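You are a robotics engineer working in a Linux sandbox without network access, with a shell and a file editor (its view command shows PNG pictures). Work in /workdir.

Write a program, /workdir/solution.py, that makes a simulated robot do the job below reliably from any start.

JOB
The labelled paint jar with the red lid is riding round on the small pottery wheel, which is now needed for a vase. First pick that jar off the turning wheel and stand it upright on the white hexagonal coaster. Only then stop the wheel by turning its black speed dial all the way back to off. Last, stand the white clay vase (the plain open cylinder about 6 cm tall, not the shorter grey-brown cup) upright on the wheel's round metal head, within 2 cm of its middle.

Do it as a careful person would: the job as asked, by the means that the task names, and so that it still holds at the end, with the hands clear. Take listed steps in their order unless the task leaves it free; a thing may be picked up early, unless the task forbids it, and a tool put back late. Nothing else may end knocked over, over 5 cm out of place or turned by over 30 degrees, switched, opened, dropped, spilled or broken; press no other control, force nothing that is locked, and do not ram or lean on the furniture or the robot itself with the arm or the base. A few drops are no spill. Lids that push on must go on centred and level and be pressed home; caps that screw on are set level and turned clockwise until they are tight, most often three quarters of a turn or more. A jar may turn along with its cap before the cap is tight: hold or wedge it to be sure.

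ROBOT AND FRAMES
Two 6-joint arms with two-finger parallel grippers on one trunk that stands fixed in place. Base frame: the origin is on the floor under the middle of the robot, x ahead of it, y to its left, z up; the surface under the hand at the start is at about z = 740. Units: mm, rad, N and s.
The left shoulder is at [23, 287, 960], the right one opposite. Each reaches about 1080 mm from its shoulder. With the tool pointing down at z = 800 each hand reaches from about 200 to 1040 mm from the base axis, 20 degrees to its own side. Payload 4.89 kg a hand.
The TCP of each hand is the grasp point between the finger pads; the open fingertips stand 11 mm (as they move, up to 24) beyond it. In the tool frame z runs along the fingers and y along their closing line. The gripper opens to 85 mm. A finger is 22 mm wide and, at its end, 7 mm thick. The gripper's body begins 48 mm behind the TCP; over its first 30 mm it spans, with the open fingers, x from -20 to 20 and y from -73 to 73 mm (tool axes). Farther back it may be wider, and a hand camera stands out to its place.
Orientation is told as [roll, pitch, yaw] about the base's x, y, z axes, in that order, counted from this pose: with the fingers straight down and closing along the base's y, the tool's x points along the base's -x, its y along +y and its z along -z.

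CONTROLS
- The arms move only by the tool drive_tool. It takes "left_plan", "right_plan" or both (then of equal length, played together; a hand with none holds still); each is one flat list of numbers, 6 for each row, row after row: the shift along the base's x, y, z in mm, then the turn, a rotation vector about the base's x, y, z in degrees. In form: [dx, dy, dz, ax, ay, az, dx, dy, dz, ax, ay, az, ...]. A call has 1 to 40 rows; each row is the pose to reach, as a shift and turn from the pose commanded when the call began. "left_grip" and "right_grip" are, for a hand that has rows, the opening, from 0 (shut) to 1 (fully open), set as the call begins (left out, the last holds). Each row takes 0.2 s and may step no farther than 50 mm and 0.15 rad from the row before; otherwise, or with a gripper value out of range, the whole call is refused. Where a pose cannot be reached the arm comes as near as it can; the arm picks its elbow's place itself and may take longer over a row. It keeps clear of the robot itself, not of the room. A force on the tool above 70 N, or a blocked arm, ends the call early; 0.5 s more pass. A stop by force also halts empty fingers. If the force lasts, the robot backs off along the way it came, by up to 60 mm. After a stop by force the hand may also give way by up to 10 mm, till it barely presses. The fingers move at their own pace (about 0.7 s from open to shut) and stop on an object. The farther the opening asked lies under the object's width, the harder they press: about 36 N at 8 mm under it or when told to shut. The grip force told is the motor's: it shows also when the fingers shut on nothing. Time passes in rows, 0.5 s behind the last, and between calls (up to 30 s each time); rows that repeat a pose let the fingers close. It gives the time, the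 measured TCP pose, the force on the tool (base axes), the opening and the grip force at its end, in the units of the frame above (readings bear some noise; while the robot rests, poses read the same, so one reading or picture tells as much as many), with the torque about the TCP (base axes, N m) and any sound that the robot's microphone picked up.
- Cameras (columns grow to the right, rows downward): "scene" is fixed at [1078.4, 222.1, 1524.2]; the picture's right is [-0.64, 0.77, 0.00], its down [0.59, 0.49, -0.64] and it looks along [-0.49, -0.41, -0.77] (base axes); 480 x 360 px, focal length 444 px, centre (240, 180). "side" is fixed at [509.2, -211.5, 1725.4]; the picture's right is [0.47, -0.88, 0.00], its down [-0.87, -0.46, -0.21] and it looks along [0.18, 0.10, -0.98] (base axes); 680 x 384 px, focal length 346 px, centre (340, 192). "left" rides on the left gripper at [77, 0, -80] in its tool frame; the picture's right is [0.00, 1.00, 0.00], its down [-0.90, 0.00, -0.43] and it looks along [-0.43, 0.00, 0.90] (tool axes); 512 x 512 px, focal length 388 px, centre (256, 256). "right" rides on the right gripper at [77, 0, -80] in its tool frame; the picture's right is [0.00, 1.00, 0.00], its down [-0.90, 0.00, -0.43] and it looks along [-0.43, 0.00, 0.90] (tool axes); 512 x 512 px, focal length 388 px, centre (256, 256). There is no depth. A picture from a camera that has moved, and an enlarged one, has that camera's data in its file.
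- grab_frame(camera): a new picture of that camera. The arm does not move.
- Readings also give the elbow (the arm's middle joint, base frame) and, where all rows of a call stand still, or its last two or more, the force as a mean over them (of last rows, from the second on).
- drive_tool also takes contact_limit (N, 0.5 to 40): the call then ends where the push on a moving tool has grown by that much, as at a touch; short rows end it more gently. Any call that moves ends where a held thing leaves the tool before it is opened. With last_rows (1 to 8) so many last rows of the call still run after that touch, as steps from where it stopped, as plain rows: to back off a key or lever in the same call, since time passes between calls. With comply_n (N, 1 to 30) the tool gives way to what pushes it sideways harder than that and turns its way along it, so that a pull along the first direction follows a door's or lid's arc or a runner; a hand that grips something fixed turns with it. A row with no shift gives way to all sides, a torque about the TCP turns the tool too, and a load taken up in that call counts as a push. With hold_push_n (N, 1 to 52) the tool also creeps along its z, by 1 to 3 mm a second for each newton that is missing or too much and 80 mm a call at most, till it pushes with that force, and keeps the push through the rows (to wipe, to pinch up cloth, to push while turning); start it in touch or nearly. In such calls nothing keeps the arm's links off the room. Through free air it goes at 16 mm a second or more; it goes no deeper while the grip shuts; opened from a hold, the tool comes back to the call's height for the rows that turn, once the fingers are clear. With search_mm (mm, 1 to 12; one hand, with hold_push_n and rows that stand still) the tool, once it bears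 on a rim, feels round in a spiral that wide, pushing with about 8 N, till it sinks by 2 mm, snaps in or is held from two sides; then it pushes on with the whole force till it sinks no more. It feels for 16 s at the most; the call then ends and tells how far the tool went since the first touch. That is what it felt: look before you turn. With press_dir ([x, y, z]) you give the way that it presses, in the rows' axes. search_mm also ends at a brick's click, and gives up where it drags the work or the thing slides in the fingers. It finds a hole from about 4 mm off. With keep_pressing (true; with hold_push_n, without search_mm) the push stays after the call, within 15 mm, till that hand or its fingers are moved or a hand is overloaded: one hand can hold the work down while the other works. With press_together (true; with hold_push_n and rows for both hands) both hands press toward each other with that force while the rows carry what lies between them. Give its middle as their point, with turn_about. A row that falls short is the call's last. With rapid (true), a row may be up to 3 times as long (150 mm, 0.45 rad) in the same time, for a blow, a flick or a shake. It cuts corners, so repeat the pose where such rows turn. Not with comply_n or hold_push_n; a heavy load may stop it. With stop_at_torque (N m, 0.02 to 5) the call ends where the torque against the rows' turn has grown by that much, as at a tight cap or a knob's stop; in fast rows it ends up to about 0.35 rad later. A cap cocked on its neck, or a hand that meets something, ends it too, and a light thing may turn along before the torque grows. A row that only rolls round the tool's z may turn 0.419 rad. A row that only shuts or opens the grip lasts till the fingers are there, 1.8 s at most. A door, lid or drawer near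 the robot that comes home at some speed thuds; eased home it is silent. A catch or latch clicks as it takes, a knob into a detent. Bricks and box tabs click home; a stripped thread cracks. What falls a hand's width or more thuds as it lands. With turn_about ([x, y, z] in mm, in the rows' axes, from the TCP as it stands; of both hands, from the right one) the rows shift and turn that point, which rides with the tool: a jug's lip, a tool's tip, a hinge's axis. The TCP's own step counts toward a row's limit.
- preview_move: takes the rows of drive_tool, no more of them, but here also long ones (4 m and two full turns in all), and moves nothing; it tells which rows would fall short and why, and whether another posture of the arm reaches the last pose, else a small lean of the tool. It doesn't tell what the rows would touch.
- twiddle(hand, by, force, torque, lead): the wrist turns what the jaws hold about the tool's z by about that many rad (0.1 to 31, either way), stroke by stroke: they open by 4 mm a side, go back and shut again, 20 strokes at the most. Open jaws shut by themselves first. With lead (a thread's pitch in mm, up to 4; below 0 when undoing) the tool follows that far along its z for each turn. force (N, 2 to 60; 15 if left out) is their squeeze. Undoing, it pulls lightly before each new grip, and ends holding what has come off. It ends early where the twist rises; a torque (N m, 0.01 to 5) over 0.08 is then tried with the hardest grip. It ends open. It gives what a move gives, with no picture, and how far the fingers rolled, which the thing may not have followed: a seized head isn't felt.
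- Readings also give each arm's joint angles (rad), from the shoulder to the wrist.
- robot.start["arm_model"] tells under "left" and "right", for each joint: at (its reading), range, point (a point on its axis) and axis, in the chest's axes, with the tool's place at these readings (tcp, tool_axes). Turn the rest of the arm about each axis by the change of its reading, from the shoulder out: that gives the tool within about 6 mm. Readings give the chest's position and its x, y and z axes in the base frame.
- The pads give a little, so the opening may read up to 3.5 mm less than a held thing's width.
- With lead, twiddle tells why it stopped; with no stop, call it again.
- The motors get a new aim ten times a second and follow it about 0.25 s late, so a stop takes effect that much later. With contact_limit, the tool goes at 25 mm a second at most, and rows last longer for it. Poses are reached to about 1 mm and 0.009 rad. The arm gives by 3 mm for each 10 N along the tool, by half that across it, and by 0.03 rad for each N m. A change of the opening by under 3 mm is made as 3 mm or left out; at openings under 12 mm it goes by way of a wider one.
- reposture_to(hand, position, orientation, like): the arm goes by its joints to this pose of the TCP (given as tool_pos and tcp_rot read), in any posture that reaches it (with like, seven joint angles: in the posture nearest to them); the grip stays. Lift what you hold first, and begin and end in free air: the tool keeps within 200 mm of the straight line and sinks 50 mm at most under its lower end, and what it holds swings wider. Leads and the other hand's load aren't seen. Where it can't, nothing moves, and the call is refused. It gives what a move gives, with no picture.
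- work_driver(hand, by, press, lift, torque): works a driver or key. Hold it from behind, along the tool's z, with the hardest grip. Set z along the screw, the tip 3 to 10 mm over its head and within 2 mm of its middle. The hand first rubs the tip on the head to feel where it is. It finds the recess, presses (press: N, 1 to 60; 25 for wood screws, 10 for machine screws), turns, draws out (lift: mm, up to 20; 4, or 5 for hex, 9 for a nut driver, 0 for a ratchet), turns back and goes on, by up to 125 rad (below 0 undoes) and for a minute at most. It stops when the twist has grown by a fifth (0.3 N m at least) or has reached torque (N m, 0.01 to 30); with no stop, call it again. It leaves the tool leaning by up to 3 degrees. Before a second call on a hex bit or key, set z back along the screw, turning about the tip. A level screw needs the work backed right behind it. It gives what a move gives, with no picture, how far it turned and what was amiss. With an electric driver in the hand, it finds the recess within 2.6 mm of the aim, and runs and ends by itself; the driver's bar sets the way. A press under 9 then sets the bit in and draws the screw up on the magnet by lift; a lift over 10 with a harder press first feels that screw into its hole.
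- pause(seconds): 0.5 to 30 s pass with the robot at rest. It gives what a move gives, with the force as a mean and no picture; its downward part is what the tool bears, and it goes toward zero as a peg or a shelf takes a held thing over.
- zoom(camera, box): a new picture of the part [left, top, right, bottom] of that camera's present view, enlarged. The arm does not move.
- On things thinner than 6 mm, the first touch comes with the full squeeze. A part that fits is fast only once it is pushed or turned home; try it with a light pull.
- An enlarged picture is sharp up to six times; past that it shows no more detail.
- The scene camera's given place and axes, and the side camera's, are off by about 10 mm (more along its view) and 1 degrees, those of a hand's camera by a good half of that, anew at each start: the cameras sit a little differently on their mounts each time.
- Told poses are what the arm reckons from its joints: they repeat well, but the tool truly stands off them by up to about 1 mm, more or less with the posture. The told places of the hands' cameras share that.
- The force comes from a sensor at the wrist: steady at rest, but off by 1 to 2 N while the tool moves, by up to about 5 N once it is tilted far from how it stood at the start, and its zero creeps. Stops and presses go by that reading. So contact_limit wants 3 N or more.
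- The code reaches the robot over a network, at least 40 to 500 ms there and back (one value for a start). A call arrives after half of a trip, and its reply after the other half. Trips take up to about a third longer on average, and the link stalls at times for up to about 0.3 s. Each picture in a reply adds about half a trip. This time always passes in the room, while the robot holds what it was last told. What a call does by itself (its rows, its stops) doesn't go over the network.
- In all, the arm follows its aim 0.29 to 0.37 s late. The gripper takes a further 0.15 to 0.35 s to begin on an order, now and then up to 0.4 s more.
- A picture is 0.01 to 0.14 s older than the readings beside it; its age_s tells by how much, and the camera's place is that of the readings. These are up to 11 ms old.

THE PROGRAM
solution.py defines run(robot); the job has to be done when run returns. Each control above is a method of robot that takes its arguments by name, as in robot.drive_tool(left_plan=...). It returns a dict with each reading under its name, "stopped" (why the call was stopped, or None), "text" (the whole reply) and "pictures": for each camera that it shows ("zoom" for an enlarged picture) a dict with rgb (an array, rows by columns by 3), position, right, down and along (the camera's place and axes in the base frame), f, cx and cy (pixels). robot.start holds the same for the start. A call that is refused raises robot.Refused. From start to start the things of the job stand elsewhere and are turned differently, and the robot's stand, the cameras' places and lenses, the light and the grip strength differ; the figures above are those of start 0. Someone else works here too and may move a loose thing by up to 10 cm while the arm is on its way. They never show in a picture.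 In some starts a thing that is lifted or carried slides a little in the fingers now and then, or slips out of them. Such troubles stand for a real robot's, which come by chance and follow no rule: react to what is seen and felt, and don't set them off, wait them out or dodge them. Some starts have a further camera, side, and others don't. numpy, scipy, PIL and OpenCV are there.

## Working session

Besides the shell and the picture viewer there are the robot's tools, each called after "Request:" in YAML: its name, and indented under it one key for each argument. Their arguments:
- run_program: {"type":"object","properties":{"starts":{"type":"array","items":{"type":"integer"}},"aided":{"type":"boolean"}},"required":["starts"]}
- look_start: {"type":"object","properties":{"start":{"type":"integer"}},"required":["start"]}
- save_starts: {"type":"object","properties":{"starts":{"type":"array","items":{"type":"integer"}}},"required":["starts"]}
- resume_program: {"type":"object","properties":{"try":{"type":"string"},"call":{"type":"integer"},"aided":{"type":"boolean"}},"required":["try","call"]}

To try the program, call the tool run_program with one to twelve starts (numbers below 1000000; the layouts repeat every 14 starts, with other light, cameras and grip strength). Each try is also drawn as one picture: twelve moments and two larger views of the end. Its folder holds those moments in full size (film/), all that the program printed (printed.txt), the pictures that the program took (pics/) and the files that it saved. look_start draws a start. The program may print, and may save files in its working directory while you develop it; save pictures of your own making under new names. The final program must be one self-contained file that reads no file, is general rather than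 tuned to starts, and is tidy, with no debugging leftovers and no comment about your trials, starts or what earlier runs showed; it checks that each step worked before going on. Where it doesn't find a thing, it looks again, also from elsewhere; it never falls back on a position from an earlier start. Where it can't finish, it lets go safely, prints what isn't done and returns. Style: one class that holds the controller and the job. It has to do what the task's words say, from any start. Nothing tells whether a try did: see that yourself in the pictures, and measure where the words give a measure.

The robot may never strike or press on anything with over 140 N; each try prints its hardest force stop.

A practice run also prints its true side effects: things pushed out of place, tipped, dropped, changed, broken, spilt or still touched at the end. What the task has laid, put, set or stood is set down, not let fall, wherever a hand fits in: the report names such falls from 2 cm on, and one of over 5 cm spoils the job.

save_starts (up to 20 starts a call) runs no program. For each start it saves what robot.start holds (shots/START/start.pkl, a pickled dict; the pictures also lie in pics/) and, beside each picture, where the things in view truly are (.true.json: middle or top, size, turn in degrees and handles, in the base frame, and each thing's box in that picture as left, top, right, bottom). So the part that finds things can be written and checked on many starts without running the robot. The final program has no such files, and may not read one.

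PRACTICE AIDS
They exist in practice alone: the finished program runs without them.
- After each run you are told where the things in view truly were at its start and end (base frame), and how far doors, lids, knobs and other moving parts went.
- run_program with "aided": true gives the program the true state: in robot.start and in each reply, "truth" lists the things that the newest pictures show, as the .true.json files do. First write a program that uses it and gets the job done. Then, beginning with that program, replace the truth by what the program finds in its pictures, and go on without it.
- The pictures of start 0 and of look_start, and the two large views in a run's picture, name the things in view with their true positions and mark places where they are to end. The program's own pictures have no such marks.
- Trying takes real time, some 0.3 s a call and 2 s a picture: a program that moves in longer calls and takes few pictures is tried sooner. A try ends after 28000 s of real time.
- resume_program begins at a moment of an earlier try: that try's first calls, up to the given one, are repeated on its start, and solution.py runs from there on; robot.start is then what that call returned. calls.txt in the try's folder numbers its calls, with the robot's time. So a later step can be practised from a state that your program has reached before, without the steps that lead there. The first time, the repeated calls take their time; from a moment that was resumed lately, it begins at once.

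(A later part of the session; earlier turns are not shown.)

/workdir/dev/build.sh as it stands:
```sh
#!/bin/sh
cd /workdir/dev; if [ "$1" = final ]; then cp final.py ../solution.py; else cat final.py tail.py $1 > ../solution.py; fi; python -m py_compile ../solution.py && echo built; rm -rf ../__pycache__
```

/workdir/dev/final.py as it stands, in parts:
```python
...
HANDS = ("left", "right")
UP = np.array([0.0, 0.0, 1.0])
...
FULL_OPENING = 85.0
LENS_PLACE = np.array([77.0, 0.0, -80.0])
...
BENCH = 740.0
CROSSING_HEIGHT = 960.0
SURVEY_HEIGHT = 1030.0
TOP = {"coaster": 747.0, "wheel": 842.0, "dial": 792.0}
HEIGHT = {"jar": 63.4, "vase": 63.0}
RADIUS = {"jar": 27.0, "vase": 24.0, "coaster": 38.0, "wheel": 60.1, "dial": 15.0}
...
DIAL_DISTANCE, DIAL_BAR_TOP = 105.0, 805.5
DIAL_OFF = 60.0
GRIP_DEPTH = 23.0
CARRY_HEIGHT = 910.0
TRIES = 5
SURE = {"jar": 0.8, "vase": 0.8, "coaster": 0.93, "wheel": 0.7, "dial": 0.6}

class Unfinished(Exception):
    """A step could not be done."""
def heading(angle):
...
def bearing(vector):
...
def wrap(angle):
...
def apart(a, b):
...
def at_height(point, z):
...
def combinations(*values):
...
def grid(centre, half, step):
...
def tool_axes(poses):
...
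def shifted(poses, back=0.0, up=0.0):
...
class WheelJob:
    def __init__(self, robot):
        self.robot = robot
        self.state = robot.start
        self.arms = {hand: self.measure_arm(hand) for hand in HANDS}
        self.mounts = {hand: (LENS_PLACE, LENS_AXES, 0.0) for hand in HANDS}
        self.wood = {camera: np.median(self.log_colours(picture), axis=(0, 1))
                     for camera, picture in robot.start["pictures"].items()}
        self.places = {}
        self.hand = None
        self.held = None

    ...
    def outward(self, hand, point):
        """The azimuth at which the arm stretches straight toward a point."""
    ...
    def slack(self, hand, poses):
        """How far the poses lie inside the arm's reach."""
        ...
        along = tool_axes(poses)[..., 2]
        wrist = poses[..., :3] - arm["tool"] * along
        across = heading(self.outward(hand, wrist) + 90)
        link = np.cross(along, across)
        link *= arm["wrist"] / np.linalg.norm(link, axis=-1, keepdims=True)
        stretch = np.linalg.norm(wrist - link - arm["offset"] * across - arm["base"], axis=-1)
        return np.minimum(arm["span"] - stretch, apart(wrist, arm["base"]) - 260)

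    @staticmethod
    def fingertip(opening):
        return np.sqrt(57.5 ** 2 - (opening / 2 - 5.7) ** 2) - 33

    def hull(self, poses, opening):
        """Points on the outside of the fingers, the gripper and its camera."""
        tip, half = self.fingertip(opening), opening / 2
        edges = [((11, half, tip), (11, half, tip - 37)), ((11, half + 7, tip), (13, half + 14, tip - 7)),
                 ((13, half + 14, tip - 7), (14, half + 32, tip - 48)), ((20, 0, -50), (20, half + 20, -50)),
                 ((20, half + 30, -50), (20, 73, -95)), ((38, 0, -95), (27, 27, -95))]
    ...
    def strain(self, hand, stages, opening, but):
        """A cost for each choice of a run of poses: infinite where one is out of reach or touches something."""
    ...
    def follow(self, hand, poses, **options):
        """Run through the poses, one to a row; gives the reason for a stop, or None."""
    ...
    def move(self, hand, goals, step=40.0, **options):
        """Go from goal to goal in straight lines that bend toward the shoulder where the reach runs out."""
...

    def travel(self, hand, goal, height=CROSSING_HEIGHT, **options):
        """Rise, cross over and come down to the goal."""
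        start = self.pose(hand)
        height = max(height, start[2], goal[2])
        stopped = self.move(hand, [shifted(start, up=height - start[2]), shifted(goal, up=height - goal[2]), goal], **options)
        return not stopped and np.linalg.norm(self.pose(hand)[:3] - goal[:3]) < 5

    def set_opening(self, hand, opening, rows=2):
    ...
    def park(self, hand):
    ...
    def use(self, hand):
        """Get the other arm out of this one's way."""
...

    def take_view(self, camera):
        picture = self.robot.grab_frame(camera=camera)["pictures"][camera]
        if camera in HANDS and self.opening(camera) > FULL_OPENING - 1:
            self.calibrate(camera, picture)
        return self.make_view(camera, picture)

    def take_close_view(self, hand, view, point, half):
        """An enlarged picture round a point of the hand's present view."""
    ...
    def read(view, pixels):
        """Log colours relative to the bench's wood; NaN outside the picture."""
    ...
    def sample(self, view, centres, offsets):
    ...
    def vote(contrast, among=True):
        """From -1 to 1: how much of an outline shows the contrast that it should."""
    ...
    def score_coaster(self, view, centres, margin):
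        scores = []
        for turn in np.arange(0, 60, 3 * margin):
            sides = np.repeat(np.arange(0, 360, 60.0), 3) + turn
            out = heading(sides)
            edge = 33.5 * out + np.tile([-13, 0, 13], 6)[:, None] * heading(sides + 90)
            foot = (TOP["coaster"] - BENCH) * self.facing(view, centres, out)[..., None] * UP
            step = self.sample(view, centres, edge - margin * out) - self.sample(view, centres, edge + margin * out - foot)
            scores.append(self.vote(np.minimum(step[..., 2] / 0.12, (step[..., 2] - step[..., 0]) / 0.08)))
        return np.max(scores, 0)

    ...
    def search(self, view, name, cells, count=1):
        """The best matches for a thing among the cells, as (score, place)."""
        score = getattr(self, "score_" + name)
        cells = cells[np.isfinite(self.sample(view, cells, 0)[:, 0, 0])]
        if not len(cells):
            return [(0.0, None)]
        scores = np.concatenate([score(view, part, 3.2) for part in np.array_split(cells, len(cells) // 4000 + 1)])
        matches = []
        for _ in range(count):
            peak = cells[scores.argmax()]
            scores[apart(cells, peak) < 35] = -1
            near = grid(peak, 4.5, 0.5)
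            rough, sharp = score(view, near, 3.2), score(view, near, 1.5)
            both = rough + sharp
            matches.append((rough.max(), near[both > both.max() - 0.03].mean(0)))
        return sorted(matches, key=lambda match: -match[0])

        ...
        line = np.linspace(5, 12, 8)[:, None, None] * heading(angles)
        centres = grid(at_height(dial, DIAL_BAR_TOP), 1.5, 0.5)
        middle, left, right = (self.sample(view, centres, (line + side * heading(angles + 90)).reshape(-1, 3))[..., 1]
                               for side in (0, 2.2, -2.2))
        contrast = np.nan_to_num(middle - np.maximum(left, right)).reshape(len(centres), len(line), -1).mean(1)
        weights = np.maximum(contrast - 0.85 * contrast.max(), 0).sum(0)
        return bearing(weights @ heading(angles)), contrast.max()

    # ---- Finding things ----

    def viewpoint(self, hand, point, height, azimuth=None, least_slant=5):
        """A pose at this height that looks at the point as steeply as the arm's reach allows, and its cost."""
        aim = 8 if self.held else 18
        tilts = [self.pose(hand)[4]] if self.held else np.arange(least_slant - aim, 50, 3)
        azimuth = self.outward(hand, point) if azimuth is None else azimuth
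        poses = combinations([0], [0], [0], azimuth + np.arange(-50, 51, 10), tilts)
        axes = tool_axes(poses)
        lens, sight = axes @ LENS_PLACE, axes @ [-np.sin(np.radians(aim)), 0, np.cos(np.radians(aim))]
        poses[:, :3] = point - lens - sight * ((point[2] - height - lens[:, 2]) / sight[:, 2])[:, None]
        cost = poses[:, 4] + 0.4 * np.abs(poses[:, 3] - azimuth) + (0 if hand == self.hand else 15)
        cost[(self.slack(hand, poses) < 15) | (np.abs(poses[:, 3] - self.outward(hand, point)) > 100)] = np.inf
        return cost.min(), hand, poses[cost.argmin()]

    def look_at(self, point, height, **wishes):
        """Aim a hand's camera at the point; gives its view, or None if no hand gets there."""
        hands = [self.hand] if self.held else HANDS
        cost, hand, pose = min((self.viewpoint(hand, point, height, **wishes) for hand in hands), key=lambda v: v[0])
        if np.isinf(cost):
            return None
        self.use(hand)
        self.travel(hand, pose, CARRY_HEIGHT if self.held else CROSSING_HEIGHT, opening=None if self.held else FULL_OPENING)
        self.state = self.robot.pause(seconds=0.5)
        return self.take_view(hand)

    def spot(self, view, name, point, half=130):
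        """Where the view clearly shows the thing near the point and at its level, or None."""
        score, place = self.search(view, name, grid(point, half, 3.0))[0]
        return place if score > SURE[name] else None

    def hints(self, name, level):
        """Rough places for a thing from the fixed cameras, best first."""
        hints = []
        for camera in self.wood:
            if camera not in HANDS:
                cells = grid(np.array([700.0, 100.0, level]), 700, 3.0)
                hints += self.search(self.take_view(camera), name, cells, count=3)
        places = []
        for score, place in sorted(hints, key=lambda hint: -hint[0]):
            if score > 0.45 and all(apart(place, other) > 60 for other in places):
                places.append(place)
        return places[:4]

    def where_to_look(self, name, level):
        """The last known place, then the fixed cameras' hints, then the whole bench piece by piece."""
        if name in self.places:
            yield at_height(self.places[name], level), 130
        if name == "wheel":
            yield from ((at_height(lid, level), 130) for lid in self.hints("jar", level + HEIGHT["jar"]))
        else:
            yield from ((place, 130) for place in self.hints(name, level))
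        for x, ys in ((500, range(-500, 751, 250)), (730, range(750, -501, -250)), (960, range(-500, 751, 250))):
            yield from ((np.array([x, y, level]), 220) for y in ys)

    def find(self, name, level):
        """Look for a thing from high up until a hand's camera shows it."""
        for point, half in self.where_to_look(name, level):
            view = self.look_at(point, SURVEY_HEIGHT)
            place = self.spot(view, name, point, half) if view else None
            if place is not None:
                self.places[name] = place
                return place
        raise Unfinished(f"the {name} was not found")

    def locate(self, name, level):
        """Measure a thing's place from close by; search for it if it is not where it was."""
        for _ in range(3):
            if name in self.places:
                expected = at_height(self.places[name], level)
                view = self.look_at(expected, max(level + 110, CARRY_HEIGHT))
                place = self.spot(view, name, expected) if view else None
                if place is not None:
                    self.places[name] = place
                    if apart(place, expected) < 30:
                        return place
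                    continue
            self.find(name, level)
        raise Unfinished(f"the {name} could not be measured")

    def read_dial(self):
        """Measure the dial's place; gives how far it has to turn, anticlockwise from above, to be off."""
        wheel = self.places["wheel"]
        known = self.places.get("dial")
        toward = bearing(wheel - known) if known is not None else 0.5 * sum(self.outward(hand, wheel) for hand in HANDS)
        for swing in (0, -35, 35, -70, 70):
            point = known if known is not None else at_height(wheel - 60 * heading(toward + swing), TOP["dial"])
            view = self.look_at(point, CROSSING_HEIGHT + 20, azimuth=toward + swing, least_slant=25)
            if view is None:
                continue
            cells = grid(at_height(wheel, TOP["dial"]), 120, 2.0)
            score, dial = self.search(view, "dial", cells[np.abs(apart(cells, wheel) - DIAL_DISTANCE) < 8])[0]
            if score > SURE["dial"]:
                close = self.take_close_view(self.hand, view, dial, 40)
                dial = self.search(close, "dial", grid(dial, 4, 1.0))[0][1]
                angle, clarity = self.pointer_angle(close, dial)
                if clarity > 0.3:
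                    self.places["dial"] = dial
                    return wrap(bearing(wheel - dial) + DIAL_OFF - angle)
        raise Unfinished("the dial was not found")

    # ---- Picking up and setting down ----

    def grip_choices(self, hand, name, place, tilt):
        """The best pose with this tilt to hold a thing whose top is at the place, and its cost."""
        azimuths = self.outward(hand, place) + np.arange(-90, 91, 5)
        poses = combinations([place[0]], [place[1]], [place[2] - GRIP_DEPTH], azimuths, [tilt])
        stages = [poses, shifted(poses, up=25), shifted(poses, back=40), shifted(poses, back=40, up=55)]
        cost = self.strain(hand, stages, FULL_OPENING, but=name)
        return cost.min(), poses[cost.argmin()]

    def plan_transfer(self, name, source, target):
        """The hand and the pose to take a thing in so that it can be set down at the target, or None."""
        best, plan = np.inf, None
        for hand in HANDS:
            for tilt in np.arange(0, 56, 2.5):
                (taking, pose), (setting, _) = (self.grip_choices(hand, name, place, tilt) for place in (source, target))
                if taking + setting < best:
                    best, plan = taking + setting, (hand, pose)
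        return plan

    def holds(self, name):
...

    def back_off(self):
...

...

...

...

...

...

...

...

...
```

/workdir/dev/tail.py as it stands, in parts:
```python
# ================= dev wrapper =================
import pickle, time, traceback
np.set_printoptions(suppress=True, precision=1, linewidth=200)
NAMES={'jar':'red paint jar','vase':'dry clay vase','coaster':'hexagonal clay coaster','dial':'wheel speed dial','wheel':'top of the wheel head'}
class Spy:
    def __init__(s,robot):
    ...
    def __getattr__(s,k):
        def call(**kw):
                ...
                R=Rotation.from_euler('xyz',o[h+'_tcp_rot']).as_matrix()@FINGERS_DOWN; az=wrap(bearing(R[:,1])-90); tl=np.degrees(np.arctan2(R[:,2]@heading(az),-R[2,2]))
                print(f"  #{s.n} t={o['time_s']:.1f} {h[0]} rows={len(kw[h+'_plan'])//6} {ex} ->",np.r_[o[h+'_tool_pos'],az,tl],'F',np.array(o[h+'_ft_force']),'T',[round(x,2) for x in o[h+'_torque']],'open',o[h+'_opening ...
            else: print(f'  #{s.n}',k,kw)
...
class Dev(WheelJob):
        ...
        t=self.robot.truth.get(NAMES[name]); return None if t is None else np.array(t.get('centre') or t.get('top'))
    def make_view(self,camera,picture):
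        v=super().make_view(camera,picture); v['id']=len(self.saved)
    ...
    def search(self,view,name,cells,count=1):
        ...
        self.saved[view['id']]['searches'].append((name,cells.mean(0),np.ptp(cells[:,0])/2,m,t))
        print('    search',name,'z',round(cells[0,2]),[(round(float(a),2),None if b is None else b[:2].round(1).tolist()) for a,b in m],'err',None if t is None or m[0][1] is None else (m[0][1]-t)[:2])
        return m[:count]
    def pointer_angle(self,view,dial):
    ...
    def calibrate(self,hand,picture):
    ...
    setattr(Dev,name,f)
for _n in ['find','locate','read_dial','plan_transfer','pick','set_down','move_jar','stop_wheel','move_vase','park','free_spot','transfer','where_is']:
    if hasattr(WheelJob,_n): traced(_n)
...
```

```bash
cd /workdir/dev; python - <<'E'
s=open('final.py').read()
s=s.replace('GRIP_DEPTH = 23.0\n','GRIP_DEPTH = {"jar": 27.0, "vase": 22.0}\nLEAST_TILT = {"jar": 30.0, "vase": 0.0}\nHOVER = dict(back=40.0, up=70.0)\n')
s=s.replace('TRIES = 5','TRIES = 8')
s=s.replace('SURE = {"jar": 0.8, "vase": 0.8, "coaster": 0.93, "wheel": 0.7, "dial": 0.6}','SURE = {"jar": 0.88, "vase": 0.8, "coaster": 0.92, "wheel": 0.68, "dial": 0.8}')
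s=s.replace('''        self.places = {}
        self.hand = None
''','''        for hand in HANDS:
            self.calibrate(hand, robot.start["pictures"][hand])
        self.overviews = [self.make_view(*item) for item in robot.start["pictures"].items()]
        self.places = {}
        self.hand = None
''')
s=s.replace('''            scores.append(self.vote(np.minimum(step[..., 2] / 0.12, (step[..., 2] - step[..., 0]) / 0.08)))
''','''            seen = np.isfinite(step[..., 0])
            whiter = np.minimum(step[..., 2] / 0.12, (step[..., 2] - step[..., 0]) / 0.08)
            scores.append(self.vote(whiter, seen) * np.minimum(seen.mean(1) / 0.55, 1))
''')
s=s.replace('''        cells = cells[np.isfinite(self.sample(view, cells, 0)[:, 0, 0])]
''','''        pixels = self.project(view, cells)
        cells = cells[((pixels > 0) & (pixels < view["colours"].shape[1::-1])).all(1)]
''')
s=s.replace('''    def take_view(self, camera):
        picture''','''    def take_view(self, camera):
        self.state = self.robot.pause(seconds=0.5)
        picture''')
s=s.replace('''    @staticmethod
    def project(view, points):''','''    def without(self, view, name):
        """The view with the part that a standing thing covers blanked out."""
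        ring = self.places[name] + (RADIUS[name] + 1) * heading(np.arange(0, 360, 15.0))
        outline = cv2.convexHull(self.project(view, np.vstack([ring, ring - HEIGHT[name] * UP])).astype(np.int32))
        return dict(view, colours=cv2.fillConvexPoly(view["colours"].copy(), outline, (np.nan,) * 3))

    @staticmethod
    def project(view, points):''')
s=s[:s.index('    # ---- Finding things ----')]+'''    # ---- Finding things ----

    def levelled(self, name, points):
        """The points at the height that the thing's top has if it stands there."""
        heights = np.full(points.shape[:-1], TOP.get(name, BENCH))
        for support in ("coaster", "wheel"):
            if name in HEIGHT and support in self.places:
                heights[apart(points, self.places[support]) < RADIUS[support] - 4] = TOP[support]
        return points + (heights + HEIGHT.get(name, 0) - points[..., 2])[..., None] * UP

    def viewpoint(self, hand, point, height, azimuth=None, least_slant=12, radius=np.inf):
        """The cost, the hand and a pose at this height that looks at the point as steeply as the reach allows."""
        aim = 8 if self.held else 18
        tilts = [self.pose(hand)[4]] if self.held else np.arange(least_slant - aim, 50, 3)
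        azimuth = self.outward(hand, point) if azimuth is None else azimuth
        poses = combinations([0], [0], [0], azimuth + np.arange(-90, 91, 10), tilts)
        axes = tool_axes(poses)
        lens, sight = axes @ LENS_PLACE, axes @ [-np.sin(np.radians(aim)), 0, np.cos(np.radians(aim))]
        poses[:, :3] = point - lens - sight * ((point[2] - height - lens[:, 2]) / sight[:, 2])[:, None]
        cost = poses[:, 4] + 0.4 * np.abs(poses[:, 3] - azimuth) + (0 if hand == self.hand else 15)
        twist = np.abs(poses[:, 3] - self.outward(hand, point))
        cost[(self.slack(hand, poses) < 15) | (twist > 100) | (np.hypot(*poses[:, :2].T) > radius)] = np.inf
        return cost.min(), hand, poses[cost.argmin()]

    def look_at(self, point, height, **wishes):
        """Aim a hand's camera at the point; gives its view, or None if no hand gets there."""
        hands = [self.hand] if self.held else HANDS
        cost, hand, pose = min((self.viewpoint(hand, point, height, **wishes) for hand in hands), key=lambda v: v[0])
        if np.isinf(cost):
            return None
        self.use(hand)
        self.travel(hand, pose, opening=None if self.held else FULL_OPENING)
        return self.take_view(hand)

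    def spot(self, view, name, point, half=130):
        """Note the thing's place if the view clearly shows it near the point."""
        if view is None:
            return False
        score, place = self.search(view, name, self.levelled(name, grid(point, half, 3.0)))[0]
        if score > SURE[name]:
            self.places[name] = place
        return score > SURE[name]

    def hints(self, name):
        """Rough places for a thing in the wide views, best first. The wheel gives itself away by the red lid."""
        cells = self.levelled(name, grid(np.array([700.0, 100.0, 0.0]), 700, 3.0))
        if name == "wheel":
            name, cells = "jar", cells + HEIGHT["jar"] * UP
        matches = [match for view in self.overviews for match in self.search(view, name, cells, count=3)]
        return [place for score, place in sorted(matches, key=lambda match: -match[0])[:6] if score > 0.45]

    def where_to_look(self, name):
        """The last known place, the hints, new hints with the arms out of the way, then the bench piece by piece."""
        if name in self.places:
            yield self.places[name]
        else:
            yield from self.hints(name)
        if not self.held:
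            self.park(self.hand or "left")
        self.overviews = [self.take_view(camera) for camera in self.wood if camera not in HANDS]
        yield from self.hints(name)
        for x, side in ((400, 1), (620, -1), (840, 1), (1060, -1)):
            yield from (np.array([x, y, 0.0]) for y in np.arange(-400, 701, 220)[::side])

    def find(self, name):
        """Look for a thing from high up until a hand's camera shows it."""
        tried = []
        for point in self.where_to_look(name):
            if all(apart(point, other) > 60 for other in tried):
                tried.append(point)
                view = self.look_at(self.levelled(name, point), SURVEY_HEIGHT, radius=SURVEY_RADIUS)
                if self.spot(view, name, point, 170):
                    return view
        raise Unfinished(f"the {name} was not found")

    def inspect(self, name):
        """Measure a thing's place from close above it, or search for it if it has gone; gives the view."""
        place = self.places[name]
        view = self.look_at(place, max(place[2] + 120, CROSSING_HEIGHT))
        return view if self.spot(view, name, place) else self.find(name)

    def read_dial(self):
        """Measure the dial's place; gives how far it has to turn, anticlockwise from above, to be off."""
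        wheel, known = self.places["wheel"], self.places.get("dial")
        toward = bearing(wheel - known) if known is not None else np.mean([self.outward(hand, wheel) for hand in HANDS])
        cells = grid(at_height(wheel, TOP["dial"]), 120, 2.0)
        cells = cells[np.abs(apart(cells, wheel) - DIAL_DISTANCE) < 8]
        for azimuth in toward + np.array([0, -35, 35, -70, 70]):
            point = at_height(wheel - 90 * heading(azimuth), TOP["dial"])
            view = self.look_at(point, CROSSING_HEIGHT + 20, azimuth=azimuth, least_slant=25)
            score, dial = self.search(view, "dial", cells)[0] if view else (0, None)
            if score > SURE["dial"]:
                close = self.take_close_view(self.hand, view, dial, 40)
                dial = self.search(close, "dial", grid(dial, 4, 1.0))[0][1]
                angle, clarity = self.pointer_angle(close, dial)
                if clarity > 0.3:
                    self.places["dial"] = dial
                    return wrap(bearing(wheel - dial) + DIAL_OFF - angle)
        raise Unfinished("the dial was not found")

    def free_spot(self, name, source, target):
        """A bare piece of bench in front of the wheel by way of which a thing can get from source to target."""
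        wheel = self.places["wheel"]
        front = self.front(self.places["dial"])
        spots = wheel + combinations([260, 320], np.arange(-240, 241, 60)) @ np.array([front, np.cross(UP, front)])
        spots[:, 2] = BENCH + HEIGHT[name]
        others = [place for other, place in self.places.items() if other != name]
        spots = [spot for spot in spots if min(apart(spot, place) for place in others) > 120]
        costs = [self.plan(name, source, spot)[0] + self.plan(name, spot, target)[0] for spot in spots]
        for cost, spot in sorted(zip(costs, spots), key=lambda choice: choice[0]):
            view = self.look_at(spot, SURVEY_HEIGHT) if np.isfinite(cost) else None
            if view:
                patch = self.sample(view, grid(at_height(spot, BENCH), 50, 4.0), 0)[:, 0]
                odd = ~(np.abs(patch[:, 2] - patch[:, 0]) < 0.15) | (np.abs(patch[:, 1] - np.median(patch[:, 1])) > 0.35)
                if odd.mean() < 0.03 and np.median(patch[:, 1]) > -0.5:
                    return spot
        raise Unfinished(f"no hand can bring the {name} to its place")

    # ---- Picking up and setting down ----

    def grip_pose(self, hand, name, place, tilt):
        """The cost of the best pose with this tilt that holds a thing whose top is at the place, and that pose."""
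        azimuths = self.outward(hand, place) + np.arange(-95, 96, 5)
        poses = combinations(*(place - GRIP_DEPTH[name] * UP)[:, None], azimuths, [tilt])
        stages = [poses, shifted(poses, up=30), shifted(poses, back=HOVER["back"]), shifted(poses, **HOVER)]
        cost = self.strain(hand, stages, FULL_OPENING, but=name)
        return cost.min(), poses[cost.argmin()]

    def plan(self, name, source, target):
        """The cost, the hand and the pose to take a thing in so that the same grip can set it down at the target."""
        choices = []
        for hand in HANDS:
            for tilt in np.arange(LEAST_TILT[name], 56, 2.5):
                (taking, pose), (setting, _) = (self.grip_pose(hand, name, place, tilt) for place in (source, target))
                choices.append((taking + setting, hand, pose))
        return min(choices, key=lambda choice: choice[0])

    def holds(self, name):
        return abs(self.opening(self.hand) - 2 * RADIUS[name] + 2) < 7

    def let_go(self):
        """Open the fingers, gently at first, and draw the hand back and up."""
        for opening in (self.opening(self.hand) + 10, FULL_OPENING):
            self.set_opening(self.hand, opening)
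        self.held = None
        pose = self.pose(self.hand)
        self.move(self.hand, [shifted(pose, back=10, up=40), shifted(pose, **HOVER)], step=20)

    def pick(self, name, hand, pose):
        """Take a last look from just above the thing, then grip and lift it."""
        circling = name == "jar" and self.places[name][2] > TOP["wheel"]
        landmark = "wheel" if circling else name
        expected = self.places[landmark]
        self.use(hand)
        if not self.travel(hand, shifted(pose, **HOVER), opening=FULL_OPENING):
            return False
        if not self.spot(self.take_view(hand), landmark, expected) or apart(self.places[landmark], expected) > 12:
            return False
        pose[:2] = (self.places[landmark][:2] + expected[:2]) / 2 if circling else self.places[landmark][:2]
        way = [shifted(pose, back=HOVER["back"]) if circling else shifted(pose, up=40), pose]
        if self.move(hand, way, step=5, contact_limit=8):
            self.move(hand, [shifted(pose, **HOVER)], step=10)
            return False
        if circling:
            for opening in FULL_OPENING - 3.3 * np.arange(1, 5):
                self.set_opening(hand, opening, rows=4)
        self.set_opening(hand, 0, rows=3)
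        if self.holds(name):
            self.held = name
            self.move(hand, [shifted(self.pose(hand), up=30)], step=10)
        if not self.holds(name):
            self.let_go()
        return bool(self.held)

    def set_down(self, name, target, support=None):
        """Carry the held thing over, check that its support is still there, lower it until it touches and let go."""
        hand = self.hand
        for _ in range(TRIES):
            cost, pose = self.grip_pose(hand, name, target, self.pose(hand)[4])
            if np.isinf(cost):
                target, support = self.places[name], None
                continue
            self.travel(hand, shifted(pose, **HOVER))
            if support is None or not self.holds(name):
                break
            if not self.spot(self.take_view(hand), support, target):
                self.find(support)
            shift, target = apart(self.places[support], target), self.places[support] + HEIGHT[name] * UP
            if shift < 12:
                pose[:2] = target[:2]
                break
        if self.holds(name):
            self.move(hand, [shifted(pose, up=30)], step=15)
        if self.holds(name):
            self.move(hand, [shifted(pose, up=-12)], step=1.6, contact_limit=4)
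        self.places[name] = self.levelled(name, self.pose(hand)[:3])
        self.let_go()

    def transfer(self, name, support, tolerance):
        """Stand a thing on the middle of its support, again if need be, until a picture shows it there."""
        for _ in range(TRIES):
            source, target, goal = self.places[name], self.places[support] + HEIGHT[name] * UP, support
            if source[2] > TOP["wheel"] and name == "jar":
                source = at_height(self.places["wheel"], source[2])
            if np.isinf(self.plan(name, source, target)[0]):
                target, goal = self.free_spot(name, source, target), None
            _, hand, pose = self.plan(name, source, target)
            if self.pick(name, hand, pose):
                self.set_down(name, target, goal)
            view = self.inspect(name)
            self.spot(self.without(view, name), support, self.places[support])
            if apart(self.places[name], self.places[support]) < tolerance:
                return
        raise Unfinished(f"the {name} is not on the middle of the {support}")

    # ---- The dial ----

    def dial_poses(self, azimuths, tilts):
        """Poses with the fingertips astride the dial's bar, leaning away from the wheel's pan."""
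        poses = combinations(*self.places["dial"][:, None], azimuths, tilts)
        axes = tool_axes(poses)
        poses[:, :3] += (3.5 - 11 * axes[:, 2, :1]) * UP - self.fingertip(8) * axes[..., 2]
        return shifted(poses, back=5)

    def turn_dial(self, turn):
        off = bearing(self.places["wheel"] - self.places["dial"]) + DIAL_OFF
        tilts = np.arange(25, 56, 2.5)
        stages = [self.dial_poses([azimuth], tilts) for azimuth in np.linspace(off - turn, off, 5)]
        stages.append(shifted(stages[0], back=30, up=40))
        costs = np.array([self.strain(hand, stages, 12, but="dial") for hand in HANDS])
        if np.isinf(costs.min()):
            raise Unfinished("no hand can turn the dial")
        side, choice = np.unravel_index(costs.argmin(), costs.shape)
        hand = HANDS[side]
        self.use(hand)
        if self.travel(hand, stages[-1][choice], opening=24):
            if not self.move(hand, [stages[0][choice]], step=4, contact_limit=6):
                self.set_opening(hand, 0, rows=3)
                azimuths = np.r_[np.arange(off - turn, off - 10, 4), np.arange(off - min(turn, 8), off + 3, 1.5)]
                self.follow(hand, self.dial_poses(azimuths, [tilts[choice]]), stop_at_torque=0.3)
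                self.set_opening(hand, 15)
            self.move(hand, [shifted(self.pose(hand), back=35, up=35)], step=10)

    def stop_wheel(self):
        for _ in range(TRIES):
            turn = self.read_dial()
            if turn < 4:
                return
            self.turn_dial(turn)
        raise Unfinished("the dial is not at off")

    # ---- The job ----

    def run(self):
        for name in ("vase", "coaster", "wheel"):
            self.find(name)
        self.read_dial()
        self.inspect("wheel")
        self.places["jar"] = self.places["wheel"] + HEIGHT["jar"] * UP
        self.transfer("jar", "coaster", 7)
        self.stop_wheel()
        self.transfer("vase", "wheel", 8)
        self.park(self.hand)


def run(robot):
    WheelJob(robot).run()
'''
s=s.replace('SURVEY_HEIGHT = 1030.0','SURVEY_HEIGHT, SURVEY_RADIUS = 1030.0, 780.0')
s=s.replace('''    def travel(self, hand, goal, height=CROSSING_HEIGHT, **options):
        """Rise, cross over and come down to the goal."""
        start = self.pose(hand)
        height = max(height, start[2], goal[2])
''','''    def travel(self, hand, goal, **options):
        """Rise, cross over and come down to the goal."""
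        start = self.pose(hand)
        height = max(CARRY_HEIGHT if self.held else CROSSING_HEIGHT, start[2], goal[2])
''')
open('final.py','w').write(s)
t=open('tail.py').read()
t=t.replace("import pickle, time, traceback\n","import pickle, time, traceback, builtins\nLOG=open('log.txt','w')\ndef print(*a):\n    builtins.print(*a,file=LOG,flush=True)\n    if str(a[0]).startswith(('RESULT','Traceback','Not done')): builtins.print(*a)\n")
t=t.replace("'find','locate','read_dial','plan_transfer','pick'","'find','inspect','read_dial','turn_dial','let_go','pick'")
t=t.replace("    def make_view(self,camera,picture):","    def __init__(self,robot):\n        self.saved=[]; super().__init__(robot)\n    def make_view(self,camera,picture):")
t=t.replace("round(cells[0,2])","round(m[0][1][2]) if m[0][1] is not None else 0")
t=t.replace("o['stopped'] or ''","(o['stopped'] or '').split(';')[0]")
open('tail.py','w').write(t)
E
./build.sh; cat > show.sh <<'E'
#!/bin/sh
# show.sh run-dir [from-pattern] [to-pattern]
grep -v -e "pause {" -e "grab_frame" -e "zoom {" /workdir/runs/$1/log.txt | sed -n "/${2:-.}/,/${3:-ZZZ}/p" | sed -e 's/ T \[[^]]*\]//' -e "s/'//g" -e 's/  */ /g' | cut -c1-${W:-200}
E
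chmod +x show.sh
```

```text
built
```

Request:
run_program:
  starts: [0,1,2,13]
  aided: true

```text
start 0: the program ran to its end; ended at 292 s after 156 calls; force stops 0; side effects: red paint tipped; red paint was dropped, not set down; picture: runs/008_start0/film.png
truly, at the start (base frame, mm): red paint jar middle [989.0, -147.0, 872.0], turned 35.0 degrees; hexagonal clay coaster middle [541.0, -193.0, 743.0], turned -72.0 degrees; wheel speed dial middle [902.0, -81.0, 794.0], turned to 60.0 degrees (shut 0.0, open 120.0); dry clay vase middle [713.0, -84.0, 771.0], turned -99.0 degrees; top of the wheel head top [976.0, -155.0, 842.0], turned 45.0 degrees; round clay coaster middle [584.0, -336.0, 743.0], turned -135.0 degrees; unpainted clay star middle [723.0, -335.0, 752.0], turned -135.0 degrees; lump of soft clay middle [498.0, -449.0, 766.0]; damp clay bowl middle [772.0, -277.0, 762.0], turned -135.0 degrees; clay roller middle [555.0, -513.0, 765.0], turned -135.0 degrees; water sprayer trigger middle [944.0, -356.0, 920.0], turned to -0.0 degrees (shut 0.0, open 20.0); canvas board middle [513.0, -470.0, 746.0], turned -135.0 degrees; ware board middle [743.0, -240.0, 744.0], turned -135.0 degrees; water jug middle [856.0, -438.0, 812.0], turned 115.0 degrees; water bowl middle [714.0, -523.0, 768.0], turned -135.0 degrees; damp clay cup middle [831.0, -215.0, 774.0], turned -135.0 degrees
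truly, at the end (base frame, mm): red paint jar middle [542.0, -250.0, 767.0], turned 97.0 degrees; hexagonal clay coaster middle [541.0, -193.0, 743.0], turned -72.0 degrees; wheel speed dial middle [902.0, -81.0, 794.0], turned to 60.0 degrees (shut 0.0, open 120.0); dry clay vase middle [713.0, -84.0, 771.0], turned -99.0 degrees; top of the wheel head top [976.0, -155.0, 842.0], turned 149.0 degrees; unpainted clay star middle [723.0, -335.0, 752.0], turned -135.0 degrees; water sprayer trigger middle [944.0, -356.0, 920.0], turned to -0.0 degrees (shut 0.0, open 20.0); damp clay bowl middle [772.0, -277.0, 762.0], turned -135.0 degrees; round clay coaster middle [584.0, -336.0, 743.0], turned -135.0 degrees; water jug middle [856.0, -438.0, 812.0], turned 115.0 degrees; ware board middle [743.0, -240.0, 744.0], turned -135.0 degrees; water bowl middle [714.0, -523.0, 768.0], turned -135.0 degrees; red paint jar lid middle [515.0, -254.0, 767.0], turned 97.0 degrees; clay roller middle [555.0, -513.0, 765.0], turned -135.0 degrees; lump of soft clay middle [498.0, -449.0, 766.0]; damp clay cup middle [831.0, -215.0, 774.0], turned -135.0 degrees
truly, parts that move: wheel speed dial turns from 0 (shut) to 120 (open) degrees: 60 at the start, 60 to 60 on the way, 60 at the end; water sprayer trigger turns from 0 (shut) to 20 (open) degrees: -0 at the start, -0 to -0 on the way, -0 at the end; wheel head turns from 0 (shut) to 180 (open) degrees: 6209.9 at the start, 6209.9 to 106438 on the way, 106438 at the end; kitchen scale tare button slides from 0 (shut) to 2 (open) mm: -0 at the start, -0 to -0 on the way, -0 at the end
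Traceback (most recent call last):
  File "solution.py", line 764, in run
    try: j.run()
         ~~~~~^^
  File "solution.py", line 692, in run
    self.transfer("jar", "coaster", 7)
    ~~~~~~~~~~~~~^^^^^^^^^^^^^^^^^^^^^
  File "solution.py", line 756, in f
    print(name,*[x for x in a if not isinstance(x,dict)]); r=getattr(WheelJob,name)(self,*a,**k)
                                                             ~~~~~~~~~~~~~~~~~~~~~~^^^^^^^^^^^^^
  File "solution.py", line 642, in transfer
    view = self.inspect(name)
  File "solution.py", line 756, in f
    print(name,*[x for x in a if not isinstance(x,dict)]); r=getattr(WheelJob,name)(self,*a,**k)
                                                             ~~~~~~~~~~~~~~~~~~~~~~^^^^^^^^^^^^^
  File "solution.py", line 512, in inspect
    return view if self.spot(view, name, place) else self.find(name)
                                                     ~~~~~~~~~^^^^^^
  File "solution.py", line 756, in f
    print(name,*[x for x in a if not isinstance(x,dict)]); r=getattr(WheelJob,name)(self,*a,**k)
                                                             ~~~~~~~~~~~~~~~~~~~~~~^^^^^^^^^^^^^
  File "solution.py", line 506, in find
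    raise Unfinished(f"the {name} was not found")
<run_path>.Unfinished: the jar was not found

start 1: the program ran to its end; ended at 170 s after 71 calls; force stops 0; side effects: none; picture: runs/008_start1/film.png
truly, at the start (base frame, mm): red paint jar middle [1017.0, -35.0, 872.0], turned 71.0 degrees; hexagonal clay coaster middle [503.0, -34.0, 743.0], turned 120.0 degrees; wheel speed dial middle [937.0, 25.0, 794.0], turned to 60.0 degrees (shut 0.0, open 120.0); dry clay vase middle [970.0, 308.0, 771.0], turned 97.0 degrees; top of the wheel head top [1011.0, -49.0, 842.0], turned 81.0 degrees; round clay coaster middle [619.0, -230.0, 743.0], turned -135.0 degrees; lump of soft clay middle [533.0, -343.0, 766.0]; canvas board middle [548.0, -364.0, 746.0], turned -135.0 degrees; unpainted clay star middle [758.0, -229.0, 752.0], turned -135.0 degrees; ware board middle [778.0, -134.0, 744.0], turned -135.0 degrees; clay roller middle [591.0, -406.0, 765.0], turned -135.0 degrees; damp clay bowl middle [808.0, -171.0, 762.0], turned -135.0 degrees; damp clay tile middle [798.0, -55.0, 752.0], turned -135.0 degrees
truly, at the end (base frame, mm): red paint jar middle [509.0, -32.0, 777.0], turned 131.0 degrees; hexagonal clay coaster middle [503.0, -34.0, 743.0], turned 120.0 degrees; wheel speed dial middle [937.0, 25.0, 794.0], turned to 0.0 degrees (shut 0.0, open 120.0); dry clay vase middle [1015.0, -52.0, 873.0], turned 67.0 degrees; top of the wheel head top [1011.0, -49.0, 842.0], turned 49.0 degrees; lump of soft clay middle [533.0, -343.0, 766.0]; pink sponge middle [520.0, -612.0, 756.0]; clay roller middle [591.0, -406.0, 765.0], turned -135.0 degrees; emery cloth middle [418.0, -630.0, 743.0], its own corners [[402.0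, -576.0, 755.0], [319.0, -596.0, 744.0], [492.0, -722.0, 745.0], [501.0, -665.0, 740.0]], 100% lying open; canvas board middle [548.0, -364.0, 746.0], turned -135.0 degrees; sanding sponge middle [294.0, -615.0, 753.0]; care card middle [605.0, -548.0, 740.0], its own corners [[534.0, -525.0, 740.0], [618.0, -621.0, 740.0], [675.0, -571.0, 740.0], [592.0, -475.0, 740.0]], 100% lying open; rubber stamp middle [601.0, -679.0, 777.0], turned -125.0 degrees; clay chiminea middle [283.0, -728.0, 792.0], turned -151.0 degrees; wooden modelling spatula middle [670.0, -482.0, 742.0], turned -45.0 degrees
truly, parts that move: wheel speed dial turns from 0 (shut) to 120 (open) degrees: 60 at the start, -0 to 60 on the way, 0 at the end; kitchen scale tare button slides from 0 (shut) to 2 (open) mm: -0 at the start, -0 to -0 on the way, -0 at the end; wheel head turns from 0 (shut) to 180 (open) degrees: 6487.1 at the start, 6487.1 to 42303.5 on the way, 42303.5 at the end; water sprayer trigger turns from 0 (shut) to 20 (open) degrees: -0 at the start, -0 to -0 on the way, -0 at the end; heat dial turns from 0 (shut) to 120 (open) degrees: 0 at the start, 0 to 0 on the way, 0 at the end; power knob turns from 0 (shut) to 70 (open) degrees: 0 at the start, 0 to 0 on the way, 0 at the end

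start 2: the program ran to its end; ended at 161 s after 76 calls; force stops 0; side effects: none; picture: runs/008_start2/film.png
truly, at the start (base frame, mm): red paint jar middle [686.0, 586.0, 872.0], turned 159.0 degrees; hexagonal clay coaster middle [324.0, 312.0, 743.0], turned -161.0 degrees; wheel speed dial middle [595.0, 580.0, 794.0], turned to 60.0 degrees (shut 0.0, open 120.0); dry clay vase middle [489.0, 608.0, 771.0], turned -36.0 degrees; top of the wheel head top [700.0, 580.0, 842.0], turned 169.0 degrees; red paint jar lid middle [686.0, 586.0, 899.0], turned 159.0 degrees; lump of soft clay middle [570.0, 34.0, 766.0]; wheel head middle [700.0, 580.0, 838.0], turned to 2779.1 degrees (shut 0.0, open 180.0); clay roller middle [655.0, 30.0, 765.0], turned -90.0 degrees; canvas board middle [595.0, 30.0, 746.0], turned -90.0 degrees; damp clay tile middle [553.0, 425.0, 752.0], turned -90.0 degrees; damp clay cup middle [640.0, 435.0, 774.0], turned -90.0 degrees; mini pottery wheel middle [671.0, 580.0, 787.0], turned -90.0 degrees; round clay coaster middle [550.0, 175.0, 743.0], turned -90.0 degrees; kitchen scale tare button middle [534.0, 735.0, 759.0], slid to -0.0 (shut 0.0, open 2.0); ware board middle [595.0, 355.0, 744.0], turned -90.0 degrees
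truly, at the end (base frame, mm): red paint jar middle [327.0, 316.0, 777.0], turned 154.0 degrees; hexagonal clay coaster middle [324.0, 312.0, 743.0], turned -161.0 degrees; wheel speed dial middle [595.0, 580.0, 794.0], turned to 0.0 degrees (shut 0.0, open 120.0); dry clay vase middle [700.0, 580.0, 873.0], turned -54.0 degrees; top of the wheel head top [700.0, 580.0, 842.0], turned -173.0 degrees; red paint jar lid middle [327.0, 317.0, 804.0], turned 154.0 degrees; damp clay tile middle [553.0, 425.0, 752.0], turned -90.0 degrees; damp clay cup middle [640.0, 435.0, 774.0], turned -90.0 degrees; wheel head middle [700.0, 580.0, 838.0], turned to 38077.2 degrees (shut 0.0, open 180.0); clay pinch bowl middle [617.0, -488.0, 751.0], turned -90.0 degrees; clay stopper middle [611.0, -527.0, 748.0], turned -90.0 degrees; clay chiminea middle [665.0, -415.0, 792.0], turned -106.0 degrees; ware board middle [595.0, 355.0, 744.0], turned -90.0 degrees; sanding sponge middle [593.0, -328.0, 753.0]; mini pottery wheel middle [671.0, 580.0, 787.0], turned -90.0 degrees; tall clay pot middle [672.0, -510.0, 761.0], turned -90.0 degrees
truly, parts that move: wheel speed dial turns from 0 (shut) to 120 (open) degrees: 60 at the start, -0 to 60.2 on the way, 0 at the end; wheel head turns from 0 (shut) to 180 (open) degrees: 2779.1 at the start, 2779.1 to 38077.2 on the way, 38077.2 at the end; kitchen scale tare button slides from 0 (shut) to 2 (open) mm: -0 at the start, -0 to -0 on the way, -0 at the end; water sprayer trigger turns from 0 (shut) to 20 (open) degrees: -0 at the start, -0 to -0 on the way, -0 at the end; power knob turns from 0 (shut) to 70 (open) degrees: 0 at the start, 0 to 0 on the way, 0 at the end

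start 13: the program ran to its end; ended at 280 s after 111 calls; force stops 0; side effects: none; picture: runs/008_start13/film.png
truly, at the start (base frame, mm): red paint jar middle [1062.0, -82.0, 872.0], turned 13.0 degrees; hexagonal clay coaster middle [796.0, 164.0, 743.0], turned -31.0 degrees; wheel speed dial middle [972.0, -11.0, 794.0], turned to 60.0 degrees (shut 0.0, open 120.0); dry clay vase middle [970.0, 271.0, 771.0], turned 11.0 degrees; top of the wheel head top [1047.0, -85.0, 842.0], turned 23.0 degrees; lump of soft clay middle [569.0, -379.0, 766.0]; round clay coaster middle [654.0, -266.0, 743.0], turned -135.0 degrees; canvas board middle [583.0, -400.0, 746.0], turned -135.0 degrees; clay roller middle [626.0, -442.0, 765.0], turned -135.0 degrees; unpainted clay star middle [794.0, -264.0, 752.0], turned -135.0 degrees; ware board middle [813.0, -170.0, 744.0], turned -135.0 degrees
truly, at the end (base frame, mm): red paint jar middle [797.0, 164.0, 777.0], turned -73.0 degrees; hexagonal clay coaster middle [796.0, 164.0, 743.0], turned -31.0 degrees; wheel speed dial middle [972.0, -11.0, 794.0], turned to 0.0 degrees (shut 0.0, open 120.0); dry clay vase middle [1050.0, -84.0, 873.0], turned -9.0 degrees; top of the wheel head top [1047.0, -85.0, 842.0], turned -124.0 degrees; lump of soft clay middle [569.0, -379.0, 766.0]; clay roller middle [626.0, -442.0, 765.0], turned -135.0 degrees; sanding sponge middle [329.0, -651.0, 753.0]; canvas board middle [583.0, -400.0, 746.0], turned -135.0 degrees; emery cloth middle [453.0, -665.0, 743.0], its own corners [[437.0, -612.0, 755.0], [354.0, -631.0, 744.0], [527.0, -757.0, 745.0], [536.0, -700.0, 740.0]], 100% lying open; pink sponge middle [555.0, -647.0, 756.0]; care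 card middle [640.0, -583.0, 740.0], its own corners [[570.0, -560.0, 740.0], [653.0, -656.0, 740.0], [710.0, -606.0, 740.0], [627.0, -511.0, 740.0]], 100% lying open; clay chiminea middle [318.0, -764.0, 792.0], turned -151.0 degrees
truly, parts that move: wheel speed dial turns from 0 (shut) to 120 (open) degrees: 60 at the start, -0 to 60 on the way, 0 at the end; kitchen scale tare button slides from 0 (shut) to 2 (open) mm: -0 at the start, -0 to -0 on the way, -0 at the end; wheel head turns from 0 (shut) to 180 (open) degrees: 11195.9 at the start, 11195.9 to 57970.7 on the way, 57970.5 at the end; water sprayer trigger turns from 0 (shut) to 20 (open) degrees: -0 at the start, -0 to -0 on the way, -0 at the end; top drawer slides from 0 (shut) to 304 (open) mm: 0 at the start, 0 to 0 on the way, 0 at the end; power knob turns from 0 (shut) to 70 (open) degrees: 0 at the start, 0 to 0 on the way, 0 at the end; heat dial turns from 0 (shut) to 120 (open) degrees: 0 at the start, 0 to 0 on the way, 0 at the end
```

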